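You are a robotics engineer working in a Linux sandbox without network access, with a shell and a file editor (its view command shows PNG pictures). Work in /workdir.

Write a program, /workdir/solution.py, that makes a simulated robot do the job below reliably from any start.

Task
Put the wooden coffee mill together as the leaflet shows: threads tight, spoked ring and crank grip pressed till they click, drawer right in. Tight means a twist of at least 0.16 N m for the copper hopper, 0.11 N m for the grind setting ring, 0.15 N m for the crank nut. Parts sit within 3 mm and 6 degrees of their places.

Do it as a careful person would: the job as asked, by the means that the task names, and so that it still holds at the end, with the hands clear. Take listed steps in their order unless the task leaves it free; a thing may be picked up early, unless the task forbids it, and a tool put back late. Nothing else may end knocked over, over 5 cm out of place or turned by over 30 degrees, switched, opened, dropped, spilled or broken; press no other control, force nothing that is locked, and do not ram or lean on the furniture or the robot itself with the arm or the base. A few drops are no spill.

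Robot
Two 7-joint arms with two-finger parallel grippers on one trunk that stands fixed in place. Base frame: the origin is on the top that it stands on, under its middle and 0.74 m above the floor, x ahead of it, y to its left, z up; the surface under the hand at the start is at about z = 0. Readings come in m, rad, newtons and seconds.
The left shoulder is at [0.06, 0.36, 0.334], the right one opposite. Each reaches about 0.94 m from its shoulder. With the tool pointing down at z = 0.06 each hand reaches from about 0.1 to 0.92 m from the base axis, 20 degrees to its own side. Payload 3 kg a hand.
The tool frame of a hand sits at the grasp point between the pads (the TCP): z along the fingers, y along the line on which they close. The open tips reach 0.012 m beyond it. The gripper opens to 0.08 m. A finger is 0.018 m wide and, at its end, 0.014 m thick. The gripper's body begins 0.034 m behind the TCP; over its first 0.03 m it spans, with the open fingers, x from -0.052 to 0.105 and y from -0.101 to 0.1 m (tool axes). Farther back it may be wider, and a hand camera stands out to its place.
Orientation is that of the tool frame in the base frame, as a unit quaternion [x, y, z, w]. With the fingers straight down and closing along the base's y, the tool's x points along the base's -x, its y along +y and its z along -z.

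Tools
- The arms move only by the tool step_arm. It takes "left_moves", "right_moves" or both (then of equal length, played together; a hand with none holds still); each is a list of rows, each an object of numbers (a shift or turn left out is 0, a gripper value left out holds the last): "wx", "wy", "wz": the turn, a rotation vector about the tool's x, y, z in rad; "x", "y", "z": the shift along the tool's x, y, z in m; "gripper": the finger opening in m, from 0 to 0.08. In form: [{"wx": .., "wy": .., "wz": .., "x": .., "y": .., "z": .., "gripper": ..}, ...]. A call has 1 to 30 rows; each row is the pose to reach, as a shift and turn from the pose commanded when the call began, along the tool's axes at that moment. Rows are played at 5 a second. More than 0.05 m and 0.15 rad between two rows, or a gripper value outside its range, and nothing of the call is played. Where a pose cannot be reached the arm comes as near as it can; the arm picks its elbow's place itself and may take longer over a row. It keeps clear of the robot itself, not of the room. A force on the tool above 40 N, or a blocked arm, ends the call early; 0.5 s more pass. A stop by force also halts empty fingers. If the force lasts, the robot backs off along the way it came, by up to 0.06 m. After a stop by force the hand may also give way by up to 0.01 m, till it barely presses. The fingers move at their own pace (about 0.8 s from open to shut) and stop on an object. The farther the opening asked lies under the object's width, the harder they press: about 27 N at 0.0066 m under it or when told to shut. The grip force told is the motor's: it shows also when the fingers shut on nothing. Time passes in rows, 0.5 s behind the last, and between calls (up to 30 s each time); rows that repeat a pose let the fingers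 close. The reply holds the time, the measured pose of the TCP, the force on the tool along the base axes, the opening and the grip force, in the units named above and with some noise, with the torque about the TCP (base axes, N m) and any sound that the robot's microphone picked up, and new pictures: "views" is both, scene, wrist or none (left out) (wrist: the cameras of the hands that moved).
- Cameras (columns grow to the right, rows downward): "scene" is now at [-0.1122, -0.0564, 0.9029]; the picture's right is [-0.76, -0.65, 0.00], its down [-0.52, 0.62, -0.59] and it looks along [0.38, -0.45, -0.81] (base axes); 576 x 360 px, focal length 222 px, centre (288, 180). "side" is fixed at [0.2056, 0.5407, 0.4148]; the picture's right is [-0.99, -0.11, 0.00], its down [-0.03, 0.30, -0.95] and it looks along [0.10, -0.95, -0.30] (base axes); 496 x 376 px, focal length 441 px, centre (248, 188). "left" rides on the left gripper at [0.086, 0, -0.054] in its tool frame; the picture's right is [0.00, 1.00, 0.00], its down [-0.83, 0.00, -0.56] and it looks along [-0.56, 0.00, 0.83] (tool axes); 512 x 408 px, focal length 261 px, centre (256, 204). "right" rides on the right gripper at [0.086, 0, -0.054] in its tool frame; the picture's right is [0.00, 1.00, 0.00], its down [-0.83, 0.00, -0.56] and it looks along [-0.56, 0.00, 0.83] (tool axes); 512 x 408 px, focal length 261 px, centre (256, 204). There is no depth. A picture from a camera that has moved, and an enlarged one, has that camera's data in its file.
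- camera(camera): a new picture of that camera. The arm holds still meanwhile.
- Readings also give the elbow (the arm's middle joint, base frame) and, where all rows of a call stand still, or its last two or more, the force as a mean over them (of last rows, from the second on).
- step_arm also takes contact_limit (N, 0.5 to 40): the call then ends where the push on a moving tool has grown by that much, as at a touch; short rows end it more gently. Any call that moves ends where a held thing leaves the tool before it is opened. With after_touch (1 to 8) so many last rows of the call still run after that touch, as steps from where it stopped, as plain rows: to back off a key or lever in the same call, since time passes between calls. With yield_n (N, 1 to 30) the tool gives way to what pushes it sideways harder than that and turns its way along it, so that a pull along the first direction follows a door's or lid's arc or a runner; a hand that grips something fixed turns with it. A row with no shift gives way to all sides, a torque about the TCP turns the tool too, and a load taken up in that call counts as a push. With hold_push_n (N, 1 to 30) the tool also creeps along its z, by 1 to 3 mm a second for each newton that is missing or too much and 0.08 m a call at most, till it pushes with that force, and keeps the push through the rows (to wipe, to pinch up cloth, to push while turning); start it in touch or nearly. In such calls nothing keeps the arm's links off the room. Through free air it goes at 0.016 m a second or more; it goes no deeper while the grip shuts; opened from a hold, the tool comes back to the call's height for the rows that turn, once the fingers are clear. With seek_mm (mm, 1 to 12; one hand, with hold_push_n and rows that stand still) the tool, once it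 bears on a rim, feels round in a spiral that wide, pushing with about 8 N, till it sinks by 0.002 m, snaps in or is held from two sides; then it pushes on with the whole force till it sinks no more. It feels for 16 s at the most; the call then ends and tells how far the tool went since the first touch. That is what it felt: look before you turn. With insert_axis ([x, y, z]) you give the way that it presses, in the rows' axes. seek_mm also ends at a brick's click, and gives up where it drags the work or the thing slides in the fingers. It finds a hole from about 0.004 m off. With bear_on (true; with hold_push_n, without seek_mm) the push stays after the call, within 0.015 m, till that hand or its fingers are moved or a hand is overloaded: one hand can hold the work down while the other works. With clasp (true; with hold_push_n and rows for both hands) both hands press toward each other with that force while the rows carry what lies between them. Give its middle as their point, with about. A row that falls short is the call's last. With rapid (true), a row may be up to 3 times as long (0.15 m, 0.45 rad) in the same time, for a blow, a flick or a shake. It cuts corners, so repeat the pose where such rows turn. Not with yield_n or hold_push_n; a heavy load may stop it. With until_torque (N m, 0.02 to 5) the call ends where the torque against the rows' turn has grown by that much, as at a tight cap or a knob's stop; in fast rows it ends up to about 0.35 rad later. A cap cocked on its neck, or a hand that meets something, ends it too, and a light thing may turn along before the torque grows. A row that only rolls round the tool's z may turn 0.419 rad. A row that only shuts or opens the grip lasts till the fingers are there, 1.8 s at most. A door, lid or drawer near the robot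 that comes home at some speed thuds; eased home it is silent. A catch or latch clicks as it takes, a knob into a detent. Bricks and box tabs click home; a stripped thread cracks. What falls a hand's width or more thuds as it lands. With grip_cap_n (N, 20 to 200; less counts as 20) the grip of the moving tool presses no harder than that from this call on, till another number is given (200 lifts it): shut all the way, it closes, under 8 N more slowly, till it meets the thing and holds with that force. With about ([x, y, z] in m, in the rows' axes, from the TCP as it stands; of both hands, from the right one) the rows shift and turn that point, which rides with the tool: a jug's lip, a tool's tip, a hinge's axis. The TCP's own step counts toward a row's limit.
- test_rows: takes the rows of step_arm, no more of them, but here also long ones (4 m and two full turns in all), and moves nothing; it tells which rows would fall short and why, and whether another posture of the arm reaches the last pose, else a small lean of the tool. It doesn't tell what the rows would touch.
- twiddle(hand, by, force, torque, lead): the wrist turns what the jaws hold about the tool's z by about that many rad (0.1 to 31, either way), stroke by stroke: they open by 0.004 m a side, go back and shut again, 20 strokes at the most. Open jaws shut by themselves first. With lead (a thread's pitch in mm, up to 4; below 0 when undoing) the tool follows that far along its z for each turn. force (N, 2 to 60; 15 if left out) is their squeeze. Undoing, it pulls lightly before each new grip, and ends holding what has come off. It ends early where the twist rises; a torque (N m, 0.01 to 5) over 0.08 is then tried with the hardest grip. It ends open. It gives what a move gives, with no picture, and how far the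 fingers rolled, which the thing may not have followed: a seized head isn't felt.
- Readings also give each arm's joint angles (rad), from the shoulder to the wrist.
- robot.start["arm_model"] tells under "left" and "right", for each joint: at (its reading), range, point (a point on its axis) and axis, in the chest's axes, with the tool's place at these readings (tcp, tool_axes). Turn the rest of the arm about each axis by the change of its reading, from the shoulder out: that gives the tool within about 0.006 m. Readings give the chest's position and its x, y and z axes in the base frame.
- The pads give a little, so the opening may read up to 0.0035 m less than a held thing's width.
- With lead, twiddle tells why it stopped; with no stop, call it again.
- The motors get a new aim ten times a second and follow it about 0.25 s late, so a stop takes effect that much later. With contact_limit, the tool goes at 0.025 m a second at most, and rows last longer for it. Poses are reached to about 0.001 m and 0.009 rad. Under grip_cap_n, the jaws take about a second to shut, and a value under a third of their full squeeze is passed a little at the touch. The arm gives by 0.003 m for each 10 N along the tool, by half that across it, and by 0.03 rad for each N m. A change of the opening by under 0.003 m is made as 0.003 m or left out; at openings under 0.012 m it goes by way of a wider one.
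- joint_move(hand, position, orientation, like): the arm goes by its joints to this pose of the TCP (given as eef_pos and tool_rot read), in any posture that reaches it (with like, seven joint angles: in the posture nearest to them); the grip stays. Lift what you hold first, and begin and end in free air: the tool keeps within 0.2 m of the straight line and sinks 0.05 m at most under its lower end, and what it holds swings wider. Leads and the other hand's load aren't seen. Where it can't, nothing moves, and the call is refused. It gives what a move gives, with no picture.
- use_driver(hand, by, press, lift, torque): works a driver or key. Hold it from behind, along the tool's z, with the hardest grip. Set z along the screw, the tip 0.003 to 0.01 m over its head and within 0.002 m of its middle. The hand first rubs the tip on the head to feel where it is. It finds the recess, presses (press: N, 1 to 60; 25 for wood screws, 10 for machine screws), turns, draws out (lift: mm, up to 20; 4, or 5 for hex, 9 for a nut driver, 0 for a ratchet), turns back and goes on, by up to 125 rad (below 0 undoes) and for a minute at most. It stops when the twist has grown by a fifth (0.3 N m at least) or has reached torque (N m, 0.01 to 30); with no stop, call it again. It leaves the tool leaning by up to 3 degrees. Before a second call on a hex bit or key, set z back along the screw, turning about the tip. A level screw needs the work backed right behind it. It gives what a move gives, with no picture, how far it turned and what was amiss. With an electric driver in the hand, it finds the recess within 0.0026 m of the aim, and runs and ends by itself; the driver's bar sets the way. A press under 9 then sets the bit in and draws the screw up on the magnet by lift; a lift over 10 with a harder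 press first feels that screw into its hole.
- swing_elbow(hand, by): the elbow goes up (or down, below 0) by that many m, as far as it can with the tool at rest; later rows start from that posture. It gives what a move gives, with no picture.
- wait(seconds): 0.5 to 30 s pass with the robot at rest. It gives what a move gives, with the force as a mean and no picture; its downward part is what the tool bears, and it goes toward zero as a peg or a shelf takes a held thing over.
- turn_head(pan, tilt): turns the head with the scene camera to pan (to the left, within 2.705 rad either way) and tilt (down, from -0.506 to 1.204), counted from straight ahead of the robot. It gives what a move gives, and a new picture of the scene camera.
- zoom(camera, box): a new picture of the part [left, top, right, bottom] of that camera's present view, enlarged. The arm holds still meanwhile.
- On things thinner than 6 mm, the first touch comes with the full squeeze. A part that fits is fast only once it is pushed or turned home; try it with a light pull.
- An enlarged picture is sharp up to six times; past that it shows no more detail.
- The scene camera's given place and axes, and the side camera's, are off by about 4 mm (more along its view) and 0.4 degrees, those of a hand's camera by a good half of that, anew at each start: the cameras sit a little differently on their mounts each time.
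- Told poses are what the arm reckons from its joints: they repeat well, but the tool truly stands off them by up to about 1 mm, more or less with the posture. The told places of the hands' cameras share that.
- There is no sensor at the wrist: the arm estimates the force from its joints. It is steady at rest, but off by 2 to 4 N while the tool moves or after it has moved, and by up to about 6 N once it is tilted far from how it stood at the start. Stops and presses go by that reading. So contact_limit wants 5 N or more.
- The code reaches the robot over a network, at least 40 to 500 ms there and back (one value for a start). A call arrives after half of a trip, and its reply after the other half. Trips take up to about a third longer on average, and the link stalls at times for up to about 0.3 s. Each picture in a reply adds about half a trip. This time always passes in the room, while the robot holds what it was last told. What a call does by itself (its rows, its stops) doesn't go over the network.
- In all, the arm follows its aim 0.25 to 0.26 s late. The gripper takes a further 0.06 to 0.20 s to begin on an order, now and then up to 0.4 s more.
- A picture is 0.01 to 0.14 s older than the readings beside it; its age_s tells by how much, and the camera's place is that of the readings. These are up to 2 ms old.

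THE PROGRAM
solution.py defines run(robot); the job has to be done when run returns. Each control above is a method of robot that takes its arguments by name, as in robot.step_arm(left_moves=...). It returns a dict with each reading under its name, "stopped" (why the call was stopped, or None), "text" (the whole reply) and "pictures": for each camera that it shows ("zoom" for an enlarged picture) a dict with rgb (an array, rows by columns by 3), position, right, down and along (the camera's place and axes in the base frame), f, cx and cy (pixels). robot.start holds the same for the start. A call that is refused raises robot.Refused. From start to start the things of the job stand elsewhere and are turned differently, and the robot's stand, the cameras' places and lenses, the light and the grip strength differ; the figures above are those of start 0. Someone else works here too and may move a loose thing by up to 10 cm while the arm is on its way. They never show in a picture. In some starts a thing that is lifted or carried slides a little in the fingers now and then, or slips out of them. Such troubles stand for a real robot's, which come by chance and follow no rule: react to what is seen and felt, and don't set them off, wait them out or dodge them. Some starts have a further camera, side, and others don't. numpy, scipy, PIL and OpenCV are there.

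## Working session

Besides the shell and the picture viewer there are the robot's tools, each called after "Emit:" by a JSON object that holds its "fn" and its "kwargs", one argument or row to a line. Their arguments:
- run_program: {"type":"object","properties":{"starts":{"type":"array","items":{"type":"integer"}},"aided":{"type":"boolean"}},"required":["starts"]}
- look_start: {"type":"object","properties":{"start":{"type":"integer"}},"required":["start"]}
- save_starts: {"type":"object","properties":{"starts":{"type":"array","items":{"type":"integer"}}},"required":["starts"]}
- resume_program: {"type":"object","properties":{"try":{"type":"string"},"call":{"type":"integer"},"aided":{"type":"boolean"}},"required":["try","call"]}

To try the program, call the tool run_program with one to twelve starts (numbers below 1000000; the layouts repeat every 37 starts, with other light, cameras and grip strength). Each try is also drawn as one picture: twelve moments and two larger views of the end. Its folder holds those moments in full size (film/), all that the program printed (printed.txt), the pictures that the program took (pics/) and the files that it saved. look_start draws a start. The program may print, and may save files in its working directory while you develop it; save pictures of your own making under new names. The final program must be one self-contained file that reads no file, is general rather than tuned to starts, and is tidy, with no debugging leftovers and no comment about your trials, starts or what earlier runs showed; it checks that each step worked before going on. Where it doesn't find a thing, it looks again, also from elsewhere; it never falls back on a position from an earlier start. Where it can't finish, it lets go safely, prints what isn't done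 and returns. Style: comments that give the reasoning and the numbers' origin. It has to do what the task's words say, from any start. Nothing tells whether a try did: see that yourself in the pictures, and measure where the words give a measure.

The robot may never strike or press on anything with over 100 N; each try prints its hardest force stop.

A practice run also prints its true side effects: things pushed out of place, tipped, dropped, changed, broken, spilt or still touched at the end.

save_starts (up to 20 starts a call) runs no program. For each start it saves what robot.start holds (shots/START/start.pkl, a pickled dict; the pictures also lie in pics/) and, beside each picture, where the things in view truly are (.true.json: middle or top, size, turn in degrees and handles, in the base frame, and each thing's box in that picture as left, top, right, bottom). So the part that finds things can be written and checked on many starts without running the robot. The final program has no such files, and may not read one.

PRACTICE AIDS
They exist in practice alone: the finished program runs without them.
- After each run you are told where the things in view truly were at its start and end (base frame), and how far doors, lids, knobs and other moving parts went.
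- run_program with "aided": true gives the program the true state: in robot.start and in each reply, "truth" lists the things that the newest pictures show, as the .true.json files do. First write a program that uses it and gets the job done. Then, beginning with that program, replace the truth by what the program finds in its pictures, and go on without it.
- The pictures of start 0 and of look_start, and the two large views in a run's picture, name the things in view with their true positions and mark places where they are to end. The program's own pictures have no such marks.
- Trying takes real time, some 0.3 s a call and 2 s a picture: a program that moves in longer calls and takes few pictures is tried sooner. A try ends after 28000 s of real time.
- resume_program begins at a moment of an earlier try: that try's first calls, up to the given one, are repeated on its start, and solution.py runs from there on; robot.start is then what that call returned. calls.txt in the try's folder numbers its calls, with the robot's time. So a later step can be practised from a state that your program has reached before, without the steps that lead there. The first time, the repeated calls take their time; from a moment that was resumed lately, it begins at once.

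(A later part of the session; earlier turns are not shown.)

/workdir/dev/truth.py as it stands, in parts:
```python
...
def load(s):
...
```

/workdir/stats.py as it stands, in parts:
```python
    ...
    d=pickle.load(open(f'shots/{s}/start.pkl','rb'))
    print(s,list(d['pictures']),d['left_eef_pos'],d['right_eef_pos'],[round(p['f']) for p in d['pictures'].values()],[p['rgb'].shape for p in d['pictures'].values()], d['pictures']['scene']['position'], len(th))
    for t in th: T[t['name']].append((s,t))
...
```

View /workdir/dev/lay0.png

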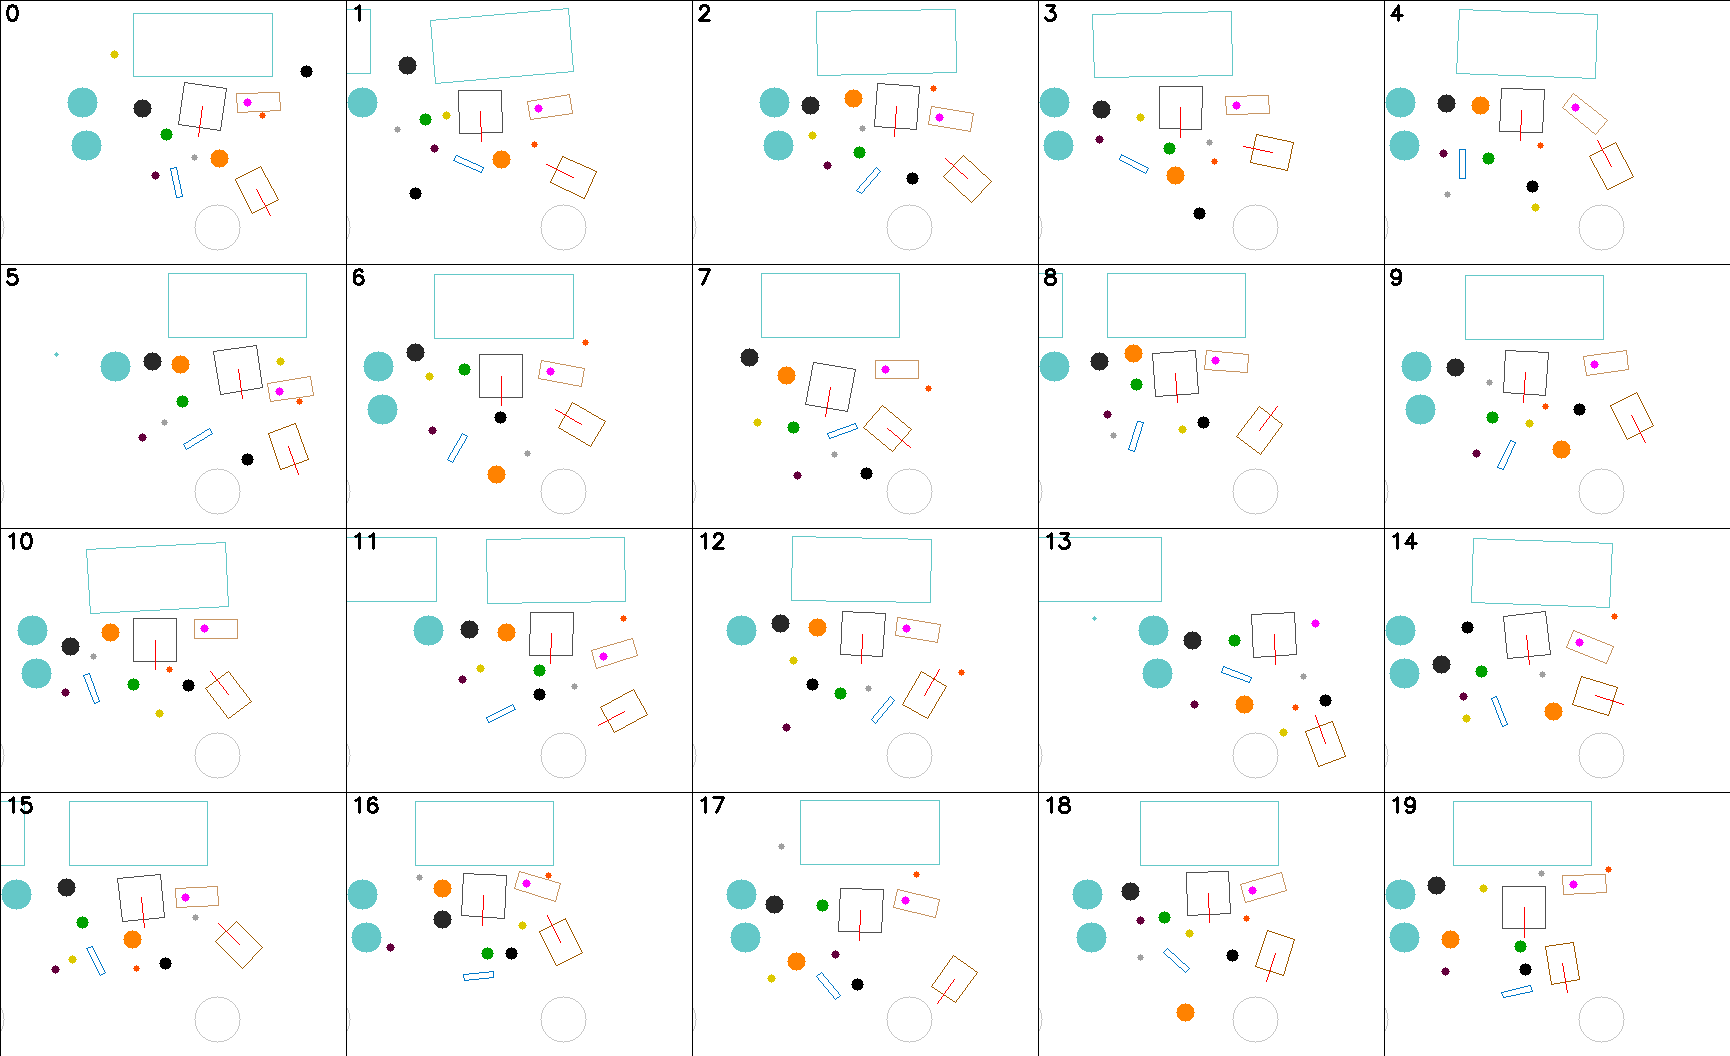

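View /workdir/dev/lay1.png

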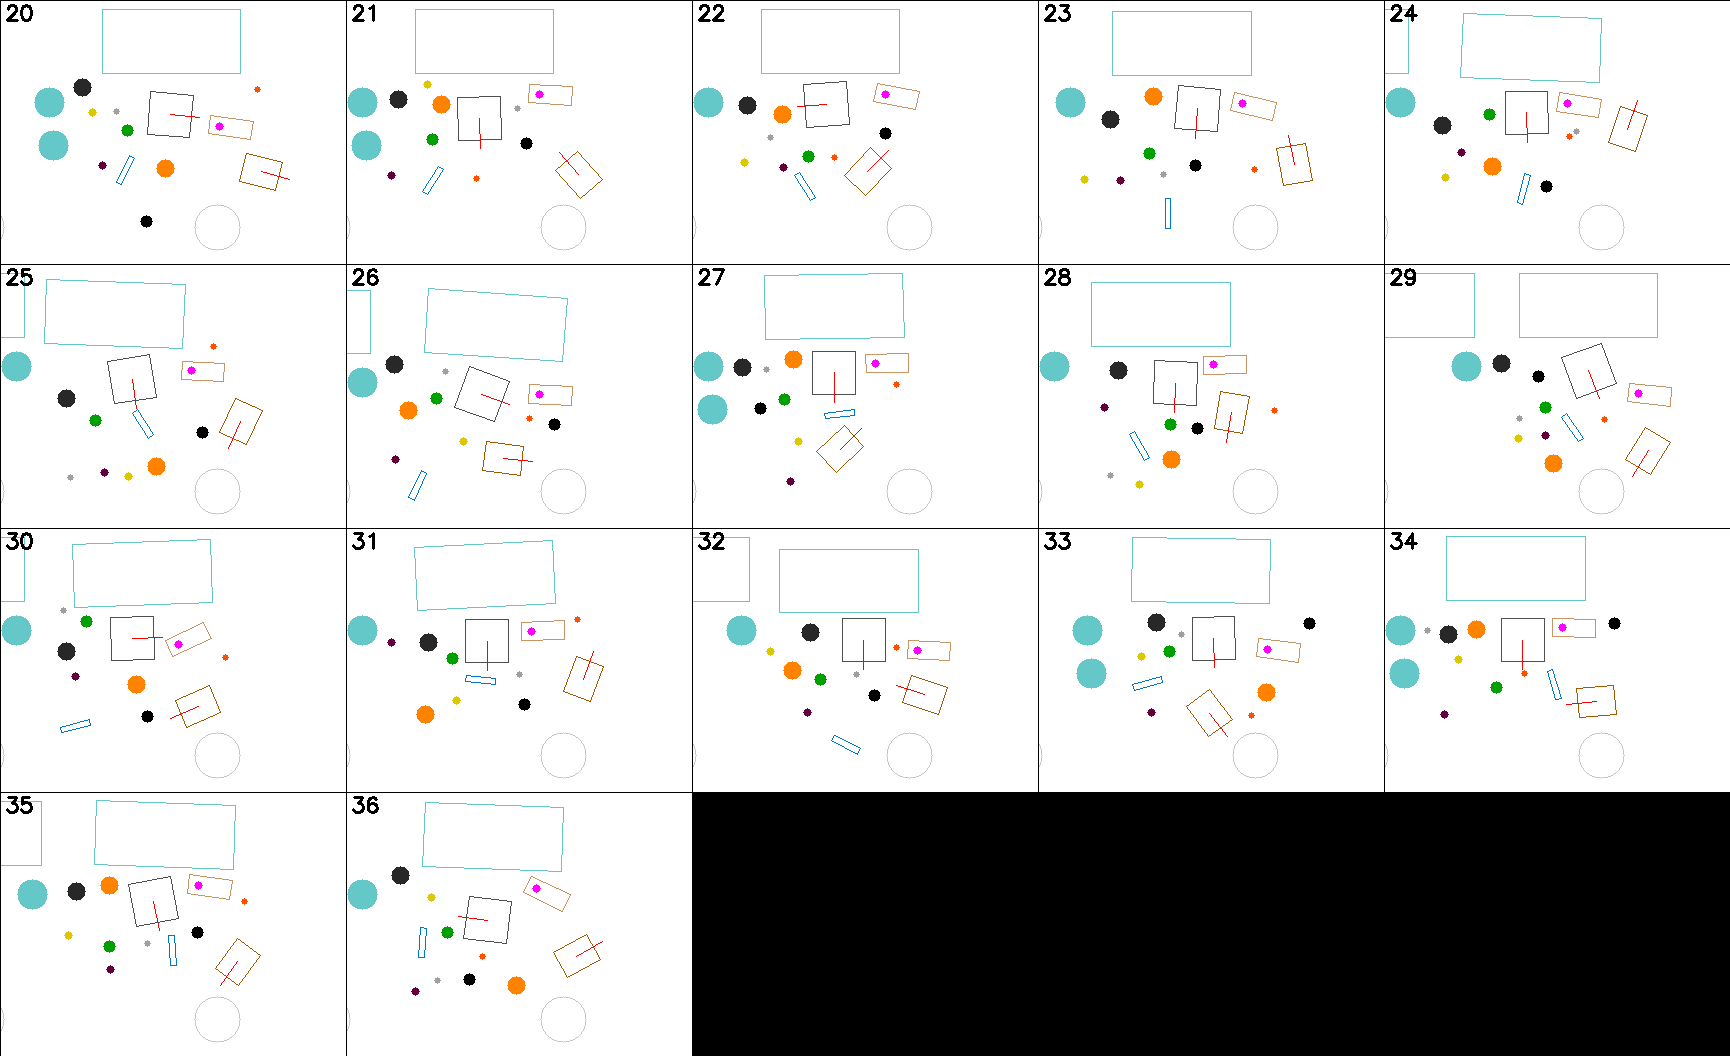

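```bash
cd /workdir; cat > dev/ortho.py <<'E'
import json,numpy as np,cv2,sys
def loadpic(f):
    j=json.load(open(f[:-3]+'json')); p={k:np.array(v) for k,v in j.items()}
    p['rgb']=cv2.imread(f)[:,:,::-1].copy(); return p
def proj(p,X):
    d=np.asarray(X)-p['position']; z=d@p['along']
    return np.stack([p['cx']+p['f']*(d@p['right'])/z,p['cy']+p['f']*(d@p['down'])/z],-1)
def ortho(p,x0=-0.2,x1=0.8,y0=-0.9,y1=0.5,S=700,z=0):
    X,Y=np.meshgrid(np.arange(x1,x0,-1/S),np.arange(y1,y0,-1/S),indexing='ij')
    uv=proj(p,np.stack([X,Y,X*0+z],-1)).astype(np.float32)-0.5
    im=cv2.remap(p['rgb'],uv[...,0],uv[...,1],cv2.INTER_CUBIC)
    for y in np.arange(np.ceil(y0*10),y1*10)/10:
        cv2.putText(im,'%.1f'%y,(int((y1-y)*S),12),0,0.4,(0,0,255)); cv2.line(im,(int((y1-y)*S),0),(int((y1-y)*S),30),(0,0,255))
    for x in np.arange(np.ceil(x0*10),x1*10)/10:
        cv2.putText(im,'%.1f'%x,(0,int((x1-x)*S)),0,0.4,(0,0,255)); cv2.line(im,(0,int((x1-x)*S)),(30,int((x1-x)*S)),(0,0,255))
    return im
if __name__=='__main__':
    cv2.imwrite('/workdir/dev/o.png',ortho(loadpic(sys.argv[1]))[:,:,::-1])
E
python3 dev/ortho.py runs/004_start1/pics/003_scene.png
```

```text
(no output)
```

View /workdir/dev/o.png

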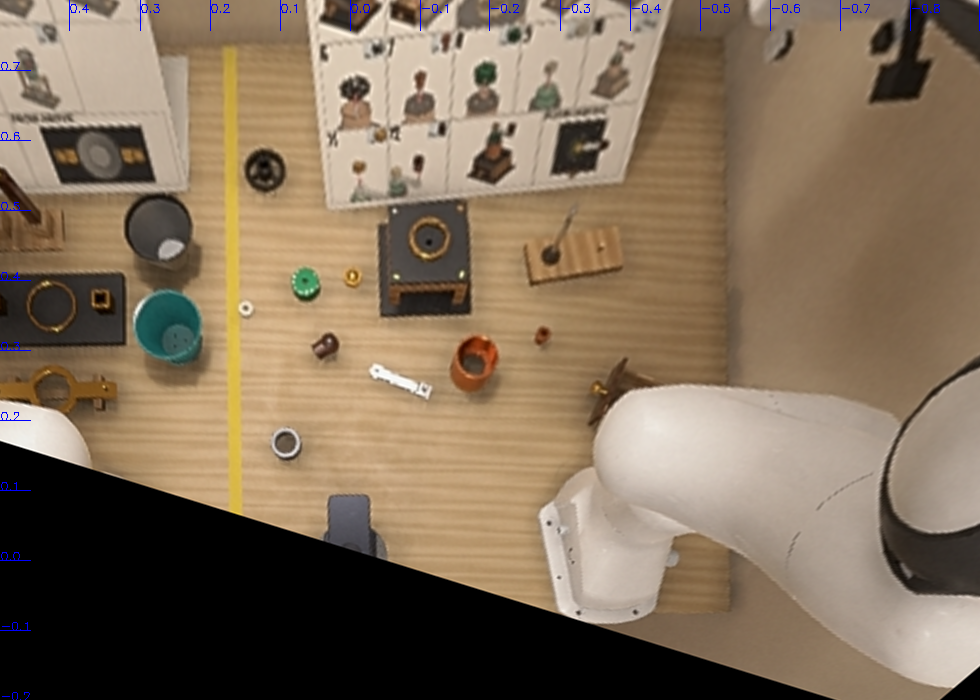

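```bash
cd /workdir; cat > dev/mont.py <<'E'
import sys,pickle,cv2,numpy as np
sys.path.insert(0,'/workdir/dev')
from ortho import *
t=[]
for s in range(2,37,2):
    d=pickle.load(open(f'/workdir/shots/{s}/start.pkl','rb'))
    im=cv2.resize(d['pictures']['scene']['rgb'],(460,288),interpolation=cv2.INTER_AREA)[:,:,::-1].copy()
    cv2.putText(im,str(s),(5,20),0,0.7,(0,0,255),2); t.append(im)
cv2.imwrite('/workdir/dev/o.png',np.vstack([np.hstack(t[i:i+4]) for i in range(0,16,4)]))
E
python3 dev/mont.py
```

```text
(no output)
```

View /workdir/dev/o.png

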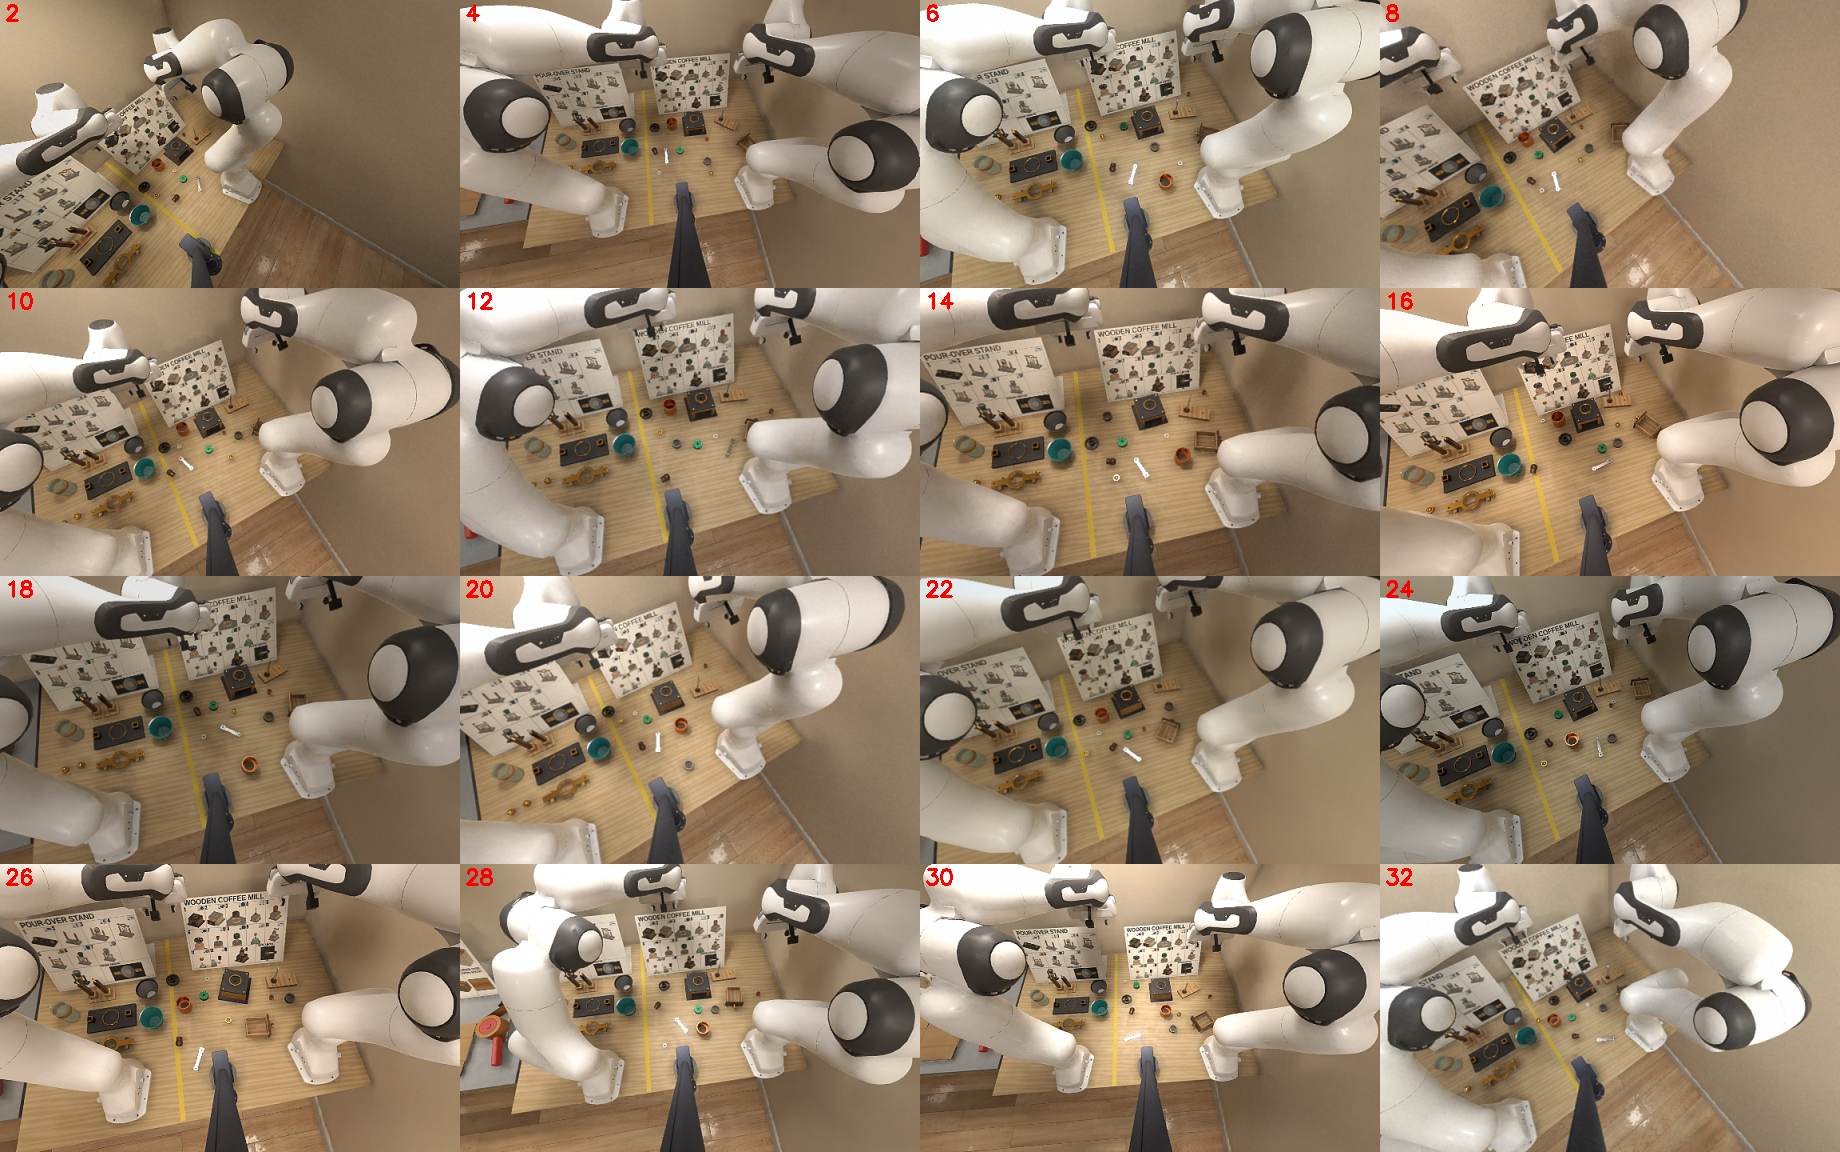

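```bash
cd /workdir; cat > dev/x_lib.py <<'E'
import numpy as np, cv2, pickle
from scipy.spatial.transform import Rotation as Rot
DOWN=np.diag([-1.,1,-1])
def Rz(a): return Rot.from_euler('z',a).as_matrix()
def Ry(a): return Rot.from_euler('y',a).as_matrix()
def Rx(a): return Rot.from_euler('x',a).as_matrix()
def tool(yaw,pitch=0,roll=0):
    "pitch>0: fingers point forward (away from the camera side)"
    return Rz(yaw)@Ry(-pitch)@Rx(roll)@DOWN
CAM=np.array([0.086,0,-0.054]); ALONG=np.array([-0.56,0,0.83]); ALONG/=np.linalg.norm(ALONG)
def proj(p,X):
    d=np.asarray(X,float)-p['position']; z=d@p['along']
    return np.stack([p['cx']+p['f']*(d@p['right'])/z,p['cy']+p['f']*(d@p['down'])/z],-1)
SHORT={'wooden coffee mill':'mill','grounds drawer':'drawer','ring burr':'burr','burr shaft':'shaft','bronze bush':'bush','crank spacer':'spacer','mill crank':'crank','copper hopper':'hopper','spoked bearing ring':'spoked','grind setting ring':'setting','crank nut':'nut','crank grip':'grip','shaft holder':'holder','leaflet':'leaflet'}
class X:
    def __init__(s,robot):
        s.robot=robot; s.r=robot.start; s.T={}; s.note(robot.start); s.saved={}
    def note(s,r):
        if 'left_eef_pos' in r: s.r=r
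        tr=r.get('truth')
        if tr:
            if isinstance(tr,dict): tr=tr.get('things',tr)
            for t in tr:
                n=SHORT.get(t['name'],t['name'])
                if n=='leaflet' and t['centre'][1]>0.05: continue
                s.T[n]=t
        if r.get('stopped'): print('STOP',r['stopped'])
        return r
    def call(s,name,**kw): return s.note(getattr(s.robot,name)(**kw))
    def pose(s,h): return np.array(s.r[h+'_eef_pos']),Rot.from_quat(s.r[h+'_tool_rot']).as_matrix()
    def go(s,h,p=None,R=None,grip=None,step=0.04,astep=0.13,hold=0,**kw):
        p0,R0=s.pose(h); p=p0 if p is None else np.array(p,float); R=R0 if R is None else R
        w=Rot.from_matrix(R0.T@R).as_rotvec(); d=R0.T@(p-p0)
        n=max(1,int(np.ceil(max(np.linalg.norm(d)/step,np.linalg.norm(w)/astep))))
        m=min(n,30-hold); rows=[]
        for i in list(range(1,m+1))+[m]*hold:
            row=dict(zip(['x','y','z','wx','wy','wz'],map(float,np.r_[d,w]*i/n)))
            if grip is not None: row['gripper']=grip
            rows.append(row)
        r=s.call('step_arm',**{h+'_moves':rows},**kw)
        if m<n and not r['stopped']: return s.go(h,p,R,grip,step,astep,hold,**kw)
        return r
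    def jm(s,h,p,R,like=None):
        kw={} if like is None else {'like':list(map(float,like))}
        return s.call('joint_move',hand=h,position=list(map(float,p)),orientation=Rot.from_matrix(R).as_quat().tolist(),**kw)
    def grip(s,h,w,**kw): return s.call('step_arm',**{h+'_moves':[{'gripper':w}]},**kw)
    def view(s,h,target,yaw,pitch,dist):
        R=tool(yaw,pitch); return np.array(target)-R@(CAM+ALONG*dist),R
    def zoom(s,cam,target,size,name=None):
        "zoom on a world point, with a field of size m"
        if cam in('left','right'):
            p0,R0=s.pose(cam); al=R0@ALONG; ri=R0[:,1]
            p=dict(position=p0+R0@CAM,along=al,right=ri,down=np.cross(al,ri),f=261.3,cx=256,cy=204); W,H=512,408
        else:
            p=s.call('camera',camera=cam)['pictures'][cam]; H,W=p['rgb'].shape[:2]
        u,v=proj(p,target); hh=max(H/12,p['f']*size/2/((np.array(target)-p['position'])@p['along'])); hw=hh*W/H
        hh=min(hh,H/2);hw=min(hw,W/2)
        u=np.clip(u,hw,W-hw); v=np.clip(v,hh,H-hh)
        r=s.call('zoom',camera=cam,box=[int(round(a)) for a in(u-hw,v-hh,u+hw,v+hh)])
        pic=r['pictures']['zoom']
        if name: s.save(name,pic)
        return pic
    def save(s,name,pic):
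        pickle.dump(dict(pic,truth=dict(s.T),r={k:v for k,v in s.r.items() if k not in('pictures','truth','text')}),open(name+'.pkl','wb'))
    def show(s,h,tag=''):
        r=s.r; print(tag,'t',r['t'],r[h+'_eef_pos'],'F',r[h+'_wrist_force'],'T',r[h+'_wrist_torque'],'w',r[h+'_width'],r[h+'_finger_force'],'|',' / '.join(r['text'].split('head pan')[-1].split('\n')[1:]))
E
cat > dev/x1.py <<'E'
def run(robot):
    x=X(robot); print(type(robot.start['truth']), str(robot.start['truth'])[:300])
    x.go('left',[0.45,0.25,0.4])
    T=x.T; h='right'
    def look(n,yaw,pitch,dist,size,dz=0):
        c=np.array(T[n]['centre'])+[0,0,dz]
        p,R=x.view(h,c,yaw,pitch,dist)
        p0,_=x.pose(h)
        x.go(h,[p0[0],p0[1],max(p0[2],0.2)]); x.go(h,[p[0],p[1],max(p[2],0.2)],R); x.go(h,p,R); x.show(h,n)
        x.zoom(h,c,size,f'{n}_{yaw}_{pitch}')
    look('mill',0,0.2,0.25,0.2)
    look('mill',0,-0.5,0.2,0.09,0.04)
    look('shaft',0,0.2,0.22,0.17)
    x.zoom(h,np.array(T['shaft']['centre'])+[0,0,0.04],0.06,'shafttop')
    x.zoom(h,np.array(T['shaft']['centre'])+[0,0,-0.04],0.06,'shaftbot')
    x.zoom(h,np.array(T['bush']['centre']),0.06,'bush')
    for n in('setting','spoked','nut','grip','crank','spacer','hopper'):
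        look(n,0,0.0 if n in('setting','spoked','nut') else -0.4,0.2,max(T[n]['size'])*1.4)
E
cat dev/x_lib.py dev/x1.py > solution.py
```

```text
(no output)
```

Emit:
{"fn": "run_program", "kwargs": {
  "starts": [0],
  "aided": true
}}

```text
start 0: the program ran to its end; ended at 52 s after 44 calls; force stops 0; side effects: pressed on wallx- with the arm or base; picture: runs/005_start0/film.png
truly, at the start (base frame, m): wooden coffee mill middle [0.427, -0.314, 0.04], turned -98.0 degrees; grounds drawer middle [0.175, -0.478, 0.022], turned -62.0 degrees; ring burr middle [0.532, -0.629, 0.01], turned -7.0 degrees; burr shaft middle [0.438, -0.449, 0.066], turned -88.0 degrees; bronze bush middle [0.4, -0.494, 0.009], turned 92.0 degrees; crank spacer middle [0.272, -0.29, 0.004], turned -151.0 degrees; mill crank middle [0.198, -0.234, 0.012], turned -168.0 degrees; copper hopper middle [0.269, -0.365, 0.028], turned -86.0 degrees; spoked bearing ring middle [0.42, -0.132, 0.01], turned -140.0 degrees; grind setting ring middle [0.342, -0.205, 0.01], turned -88.0 degrees; crank nut middle [0.584, -0.047, 0.009], turned 166.0 degrees; crank grip middle [0.217, -0.172, 0.014], turned -129.0 degrees; shaft holder middle [0.44, -0.484, 0.014], turned -88.0 degrees; leaflet middle [0.614, -0.315, 0.133], turned -90.0 degrees; mesh filter middle [0.44, 0.05, 0.032], turned -90.0 degrees; teal dripper middle [0.31, 0.039, 0.033], turned -90.0 degrees
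truly, at the end (base frame, m): wooden coffee mill middle [0.427, -0.314, 0.04], turned -98.0 degrees; grounds drawer middle [0.175, -0.478, 0.022], turned -62.0 degrees; ring burr middle [0.532, -0.629, 0.01], turned -7.0 degrees; burr shaft middle [0.438, -0.449, 0.066], turned -88.0 degrees; bronze bush middle [0.4, -0.494, 0.009], turned 92.0 degrees; crank spacer middle [0.272, -0.29, 0.004], turned -151.0 degrees; mill crank middle [0.198, -0.234, 0.012], turned -168.0 degrees; copper hopper middle [0.269, -0.365, 0.028], turned -86.0 degrees; spoked bearing ring middle [0.42, -0.132, 0.01], turned -140.0 degrees; grind setting ring middle [0.342, -0.205, 0.01], turned -88.0 degrees; crank nut middle [0.584, -0.047, 0.009], turned 166.0 degrees; crank grip middle [0.217, -0.172, 0.014], turned -129.0 degrees; shaft holder middle [0.44, -0.484, 0.014], turned -88.0 degrees; leaflet middle [0.614, -0.315, 0.133], turned -90.0 degrees; walnut post middle [0.475, 0.23, 0.074], turned -90.0 degrees; walnut post middle [0.475, 0.29, 0.074], turned -90.0 degrees
<class 'list'> [{'name': 'wooden coffee mill', 'centre': [0.427, -0.314, 0.04], 'size': [0.13, 0.13, 0.08], 'yaw': -98.0, 'tilt': 0, 'foot_top_z': [0.0, 0.08]}, {'name': 'grounds drawer', 'centre': [0.175, -0.478, 0.022], 'size': [0.088, 0.114, 0.044], 'yaw': -62.0, 'tilt': 0, 'foot_top_z': [0.0, 0.044]}, {'name':
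mill t 6.6 [0.3456, -0.3495, 0.2207] F [0.2, -1.4, -0.7] T [0.22, -0.02, -0.09] w 0.0801 0.0 | 
mill t 12.0 [0.458, -0.3138, 0.1904] F [2.8, -0.3, -1.5] T [0.13, 0.31, 0.11] w 0.0801 0.2 | 
shaft t 16.5 [0.3764, -0.4489, 0.1842] F [-1.2, -0.1, -1.6] T [0.07, -0.15, 0.03] w 0.0801 0.0 | 
setting t 21.4 [0.3169, -0.2041, 0.1223] F [0.9, -3.5, -1.2] T [0.4, 0.03, -0.07] w 0.0801 0.1 | 
spoked t 25.4 [0.3933, -0.1322, 0.122] F [0.4, -0.6, -1.4] T [0.22, -0.12, -0.08] w 0.0801 0.0 | 
nut t 29.6 [0.5593, -0.047, 0.1213] F [3.0, -0.7, -1.4] T [0.21, 0.26, -0.05] w 0.0801 0.1 | 
grip t 34.6 [0.236, -0.1718, 0.1274] F [0.8, -0.1, 0.1] T [0.17, -0.04, 0.11] w 0.0801 0.0 | 
crank t 39.8 [0.2173, -0.2346, 0.1531] F [0.3, -1.0, 0.5] T [0.25, -0.11, -0.04] w 0.0801 0.0 | 
STOP stopped in row 3 (right hand): the arm was blocked (forearm on something outside); the commanded pose is now the measured one
spacer t 45.0 [0.2907, -0.2904, 0.1165] F [-0.2, 1.3, 1.0] T [-0.08, -0.21, 0.14] w 0.0801 0.0 | hardest press of base, trunk or arm so far: 78 N / stops so far: 1
STOP stopped in row 3 (right hand): the arm was blocked (forearm on something outside); the commanded pose is now the measured one
STOP stopped in row 2 (right hand): the arm was blocked (forearm on something outside); the commanded pose is now the measured one
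STOP stopped in row 2 (right hand): the arm was blocked; the commanded pose is now the measured one
hopper t 52.0 [0.289, -0.2885, 0.1541] F [0.4, 0.3, 1.4] T [0.06, -0.21, 0.02] w 0.0801 0.1 | hardest press of base, trunk or arm so far: 147 N / stops so far: 4 / stopped in row 2 (right hand): the arm was blocked; the commanded pose is now the measured one
```

View /workdir/runs/005_start0/film.png

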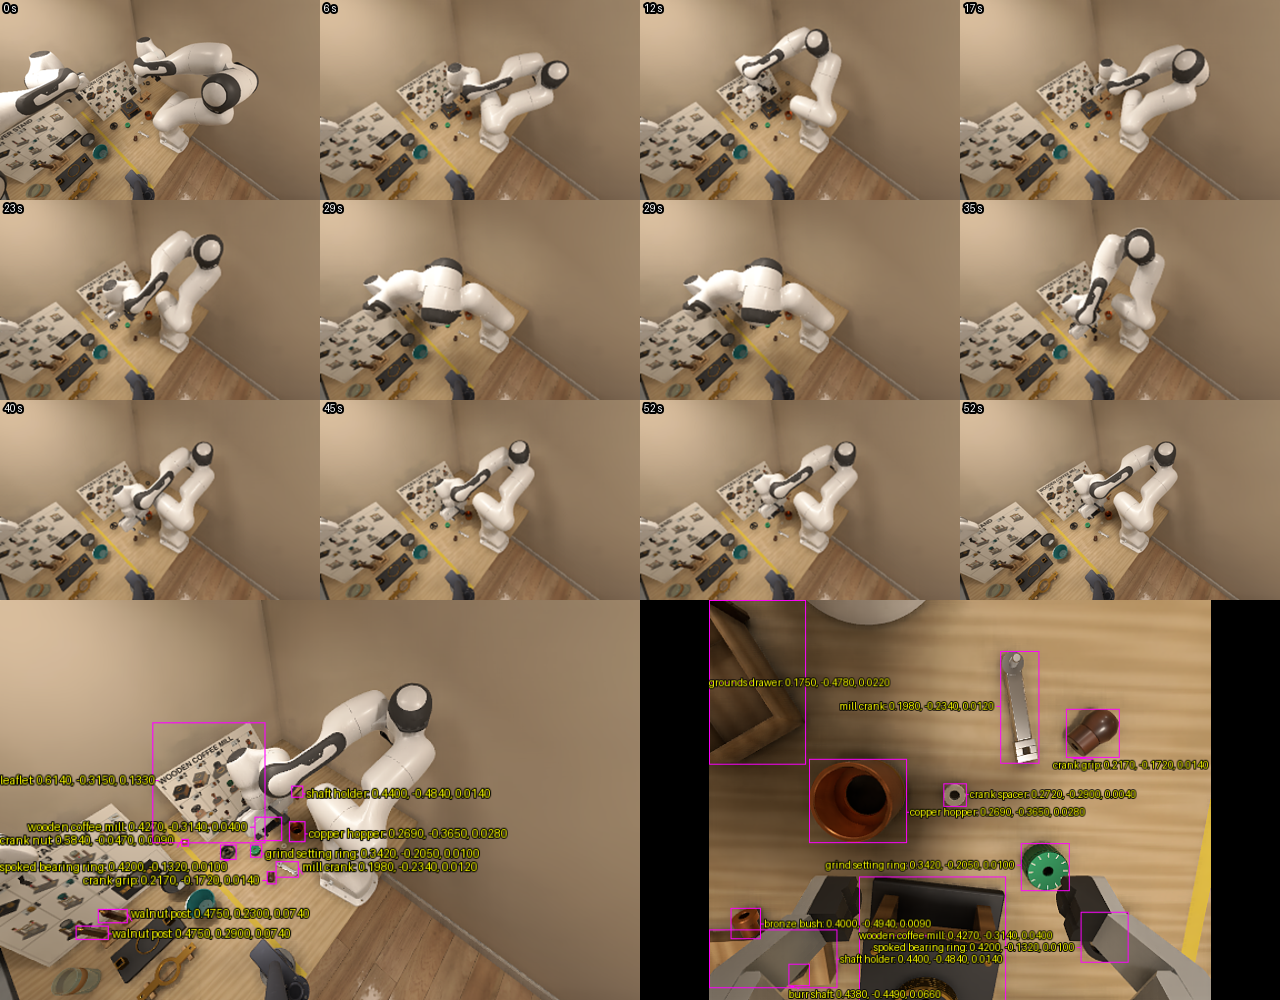

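```bash
cd /workdir; ls runs/005_start0; cat > dev/tile.py <<'E'
import sys,cv2,numpy as np,pickle,os
def tile(ims,cols=3,names=None,out='/workdir/dev/o.png',size=None):
    if size: ims=[cv2.resize(i,size,interpolation=cv2.INTER_AREA) for i in ims]
    H=max(i.shape[0] for i in ims);W=max(i.shape[1] for i in ims)
    rows=(len(ims)+cols-1)//cols; o=np.zeros((rows*H,cols*W,3),np.uint8)
    for k,i in enumerate(ims):
        i=np.ascontiguousarray(i).copy()
        if names: cv2.putText(i,str(names[k]),(4,16),0,0.55,(0,255,255),1,cv2.LINE_AA)
        o[k//cols*H:k//cols*H+i.shape[0],k%cols*W:k%cols*W+i.shape[1]]=i
    cv2.imwrite(out,o)
if __name__=='__main__':
    a=sys.argv[1:]; cols=int(a.pop(0)); rot=False; size=None
    if a[0]=='r': rot=True; a.pop(0)
    if a[0].startswith('s='): size=tuple(map(int,a.pop(0)[2:].split('x')))
    ims=[pickle.load(open(f,'rb'))['rgb'][:,:,::-1] if f.endswith('pkl') else cv2.imread(f) for f in a]
    if rot: ims=[i[::-1,::-1] for i in ims]
    tile(ims,cols,[os.path.basename(f)[:-4] for f in a],size=size)
E
python3 dev/tile.py 4 r $(ls -tr runs/005_start0/*.pkl | head -12)
```

```text
bush.pkl
calls.txt
crank_0_-0.4.pkl
film
film.png
grip_0_-0.4.pkl
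hopper_0_-0.4.pkl
mill_0_-0.5.pkl
mill_0_0.2.pkl
nut_0_0.0.pkl
pics
printed.txt
setting_0_0.0.pkl
shaft_0_0.2.pkl
shaftbot.pkl
shafttop.pkl
solution.py
spacer_0_-0.4.pkl
spoked_0_0.0.pkl
```

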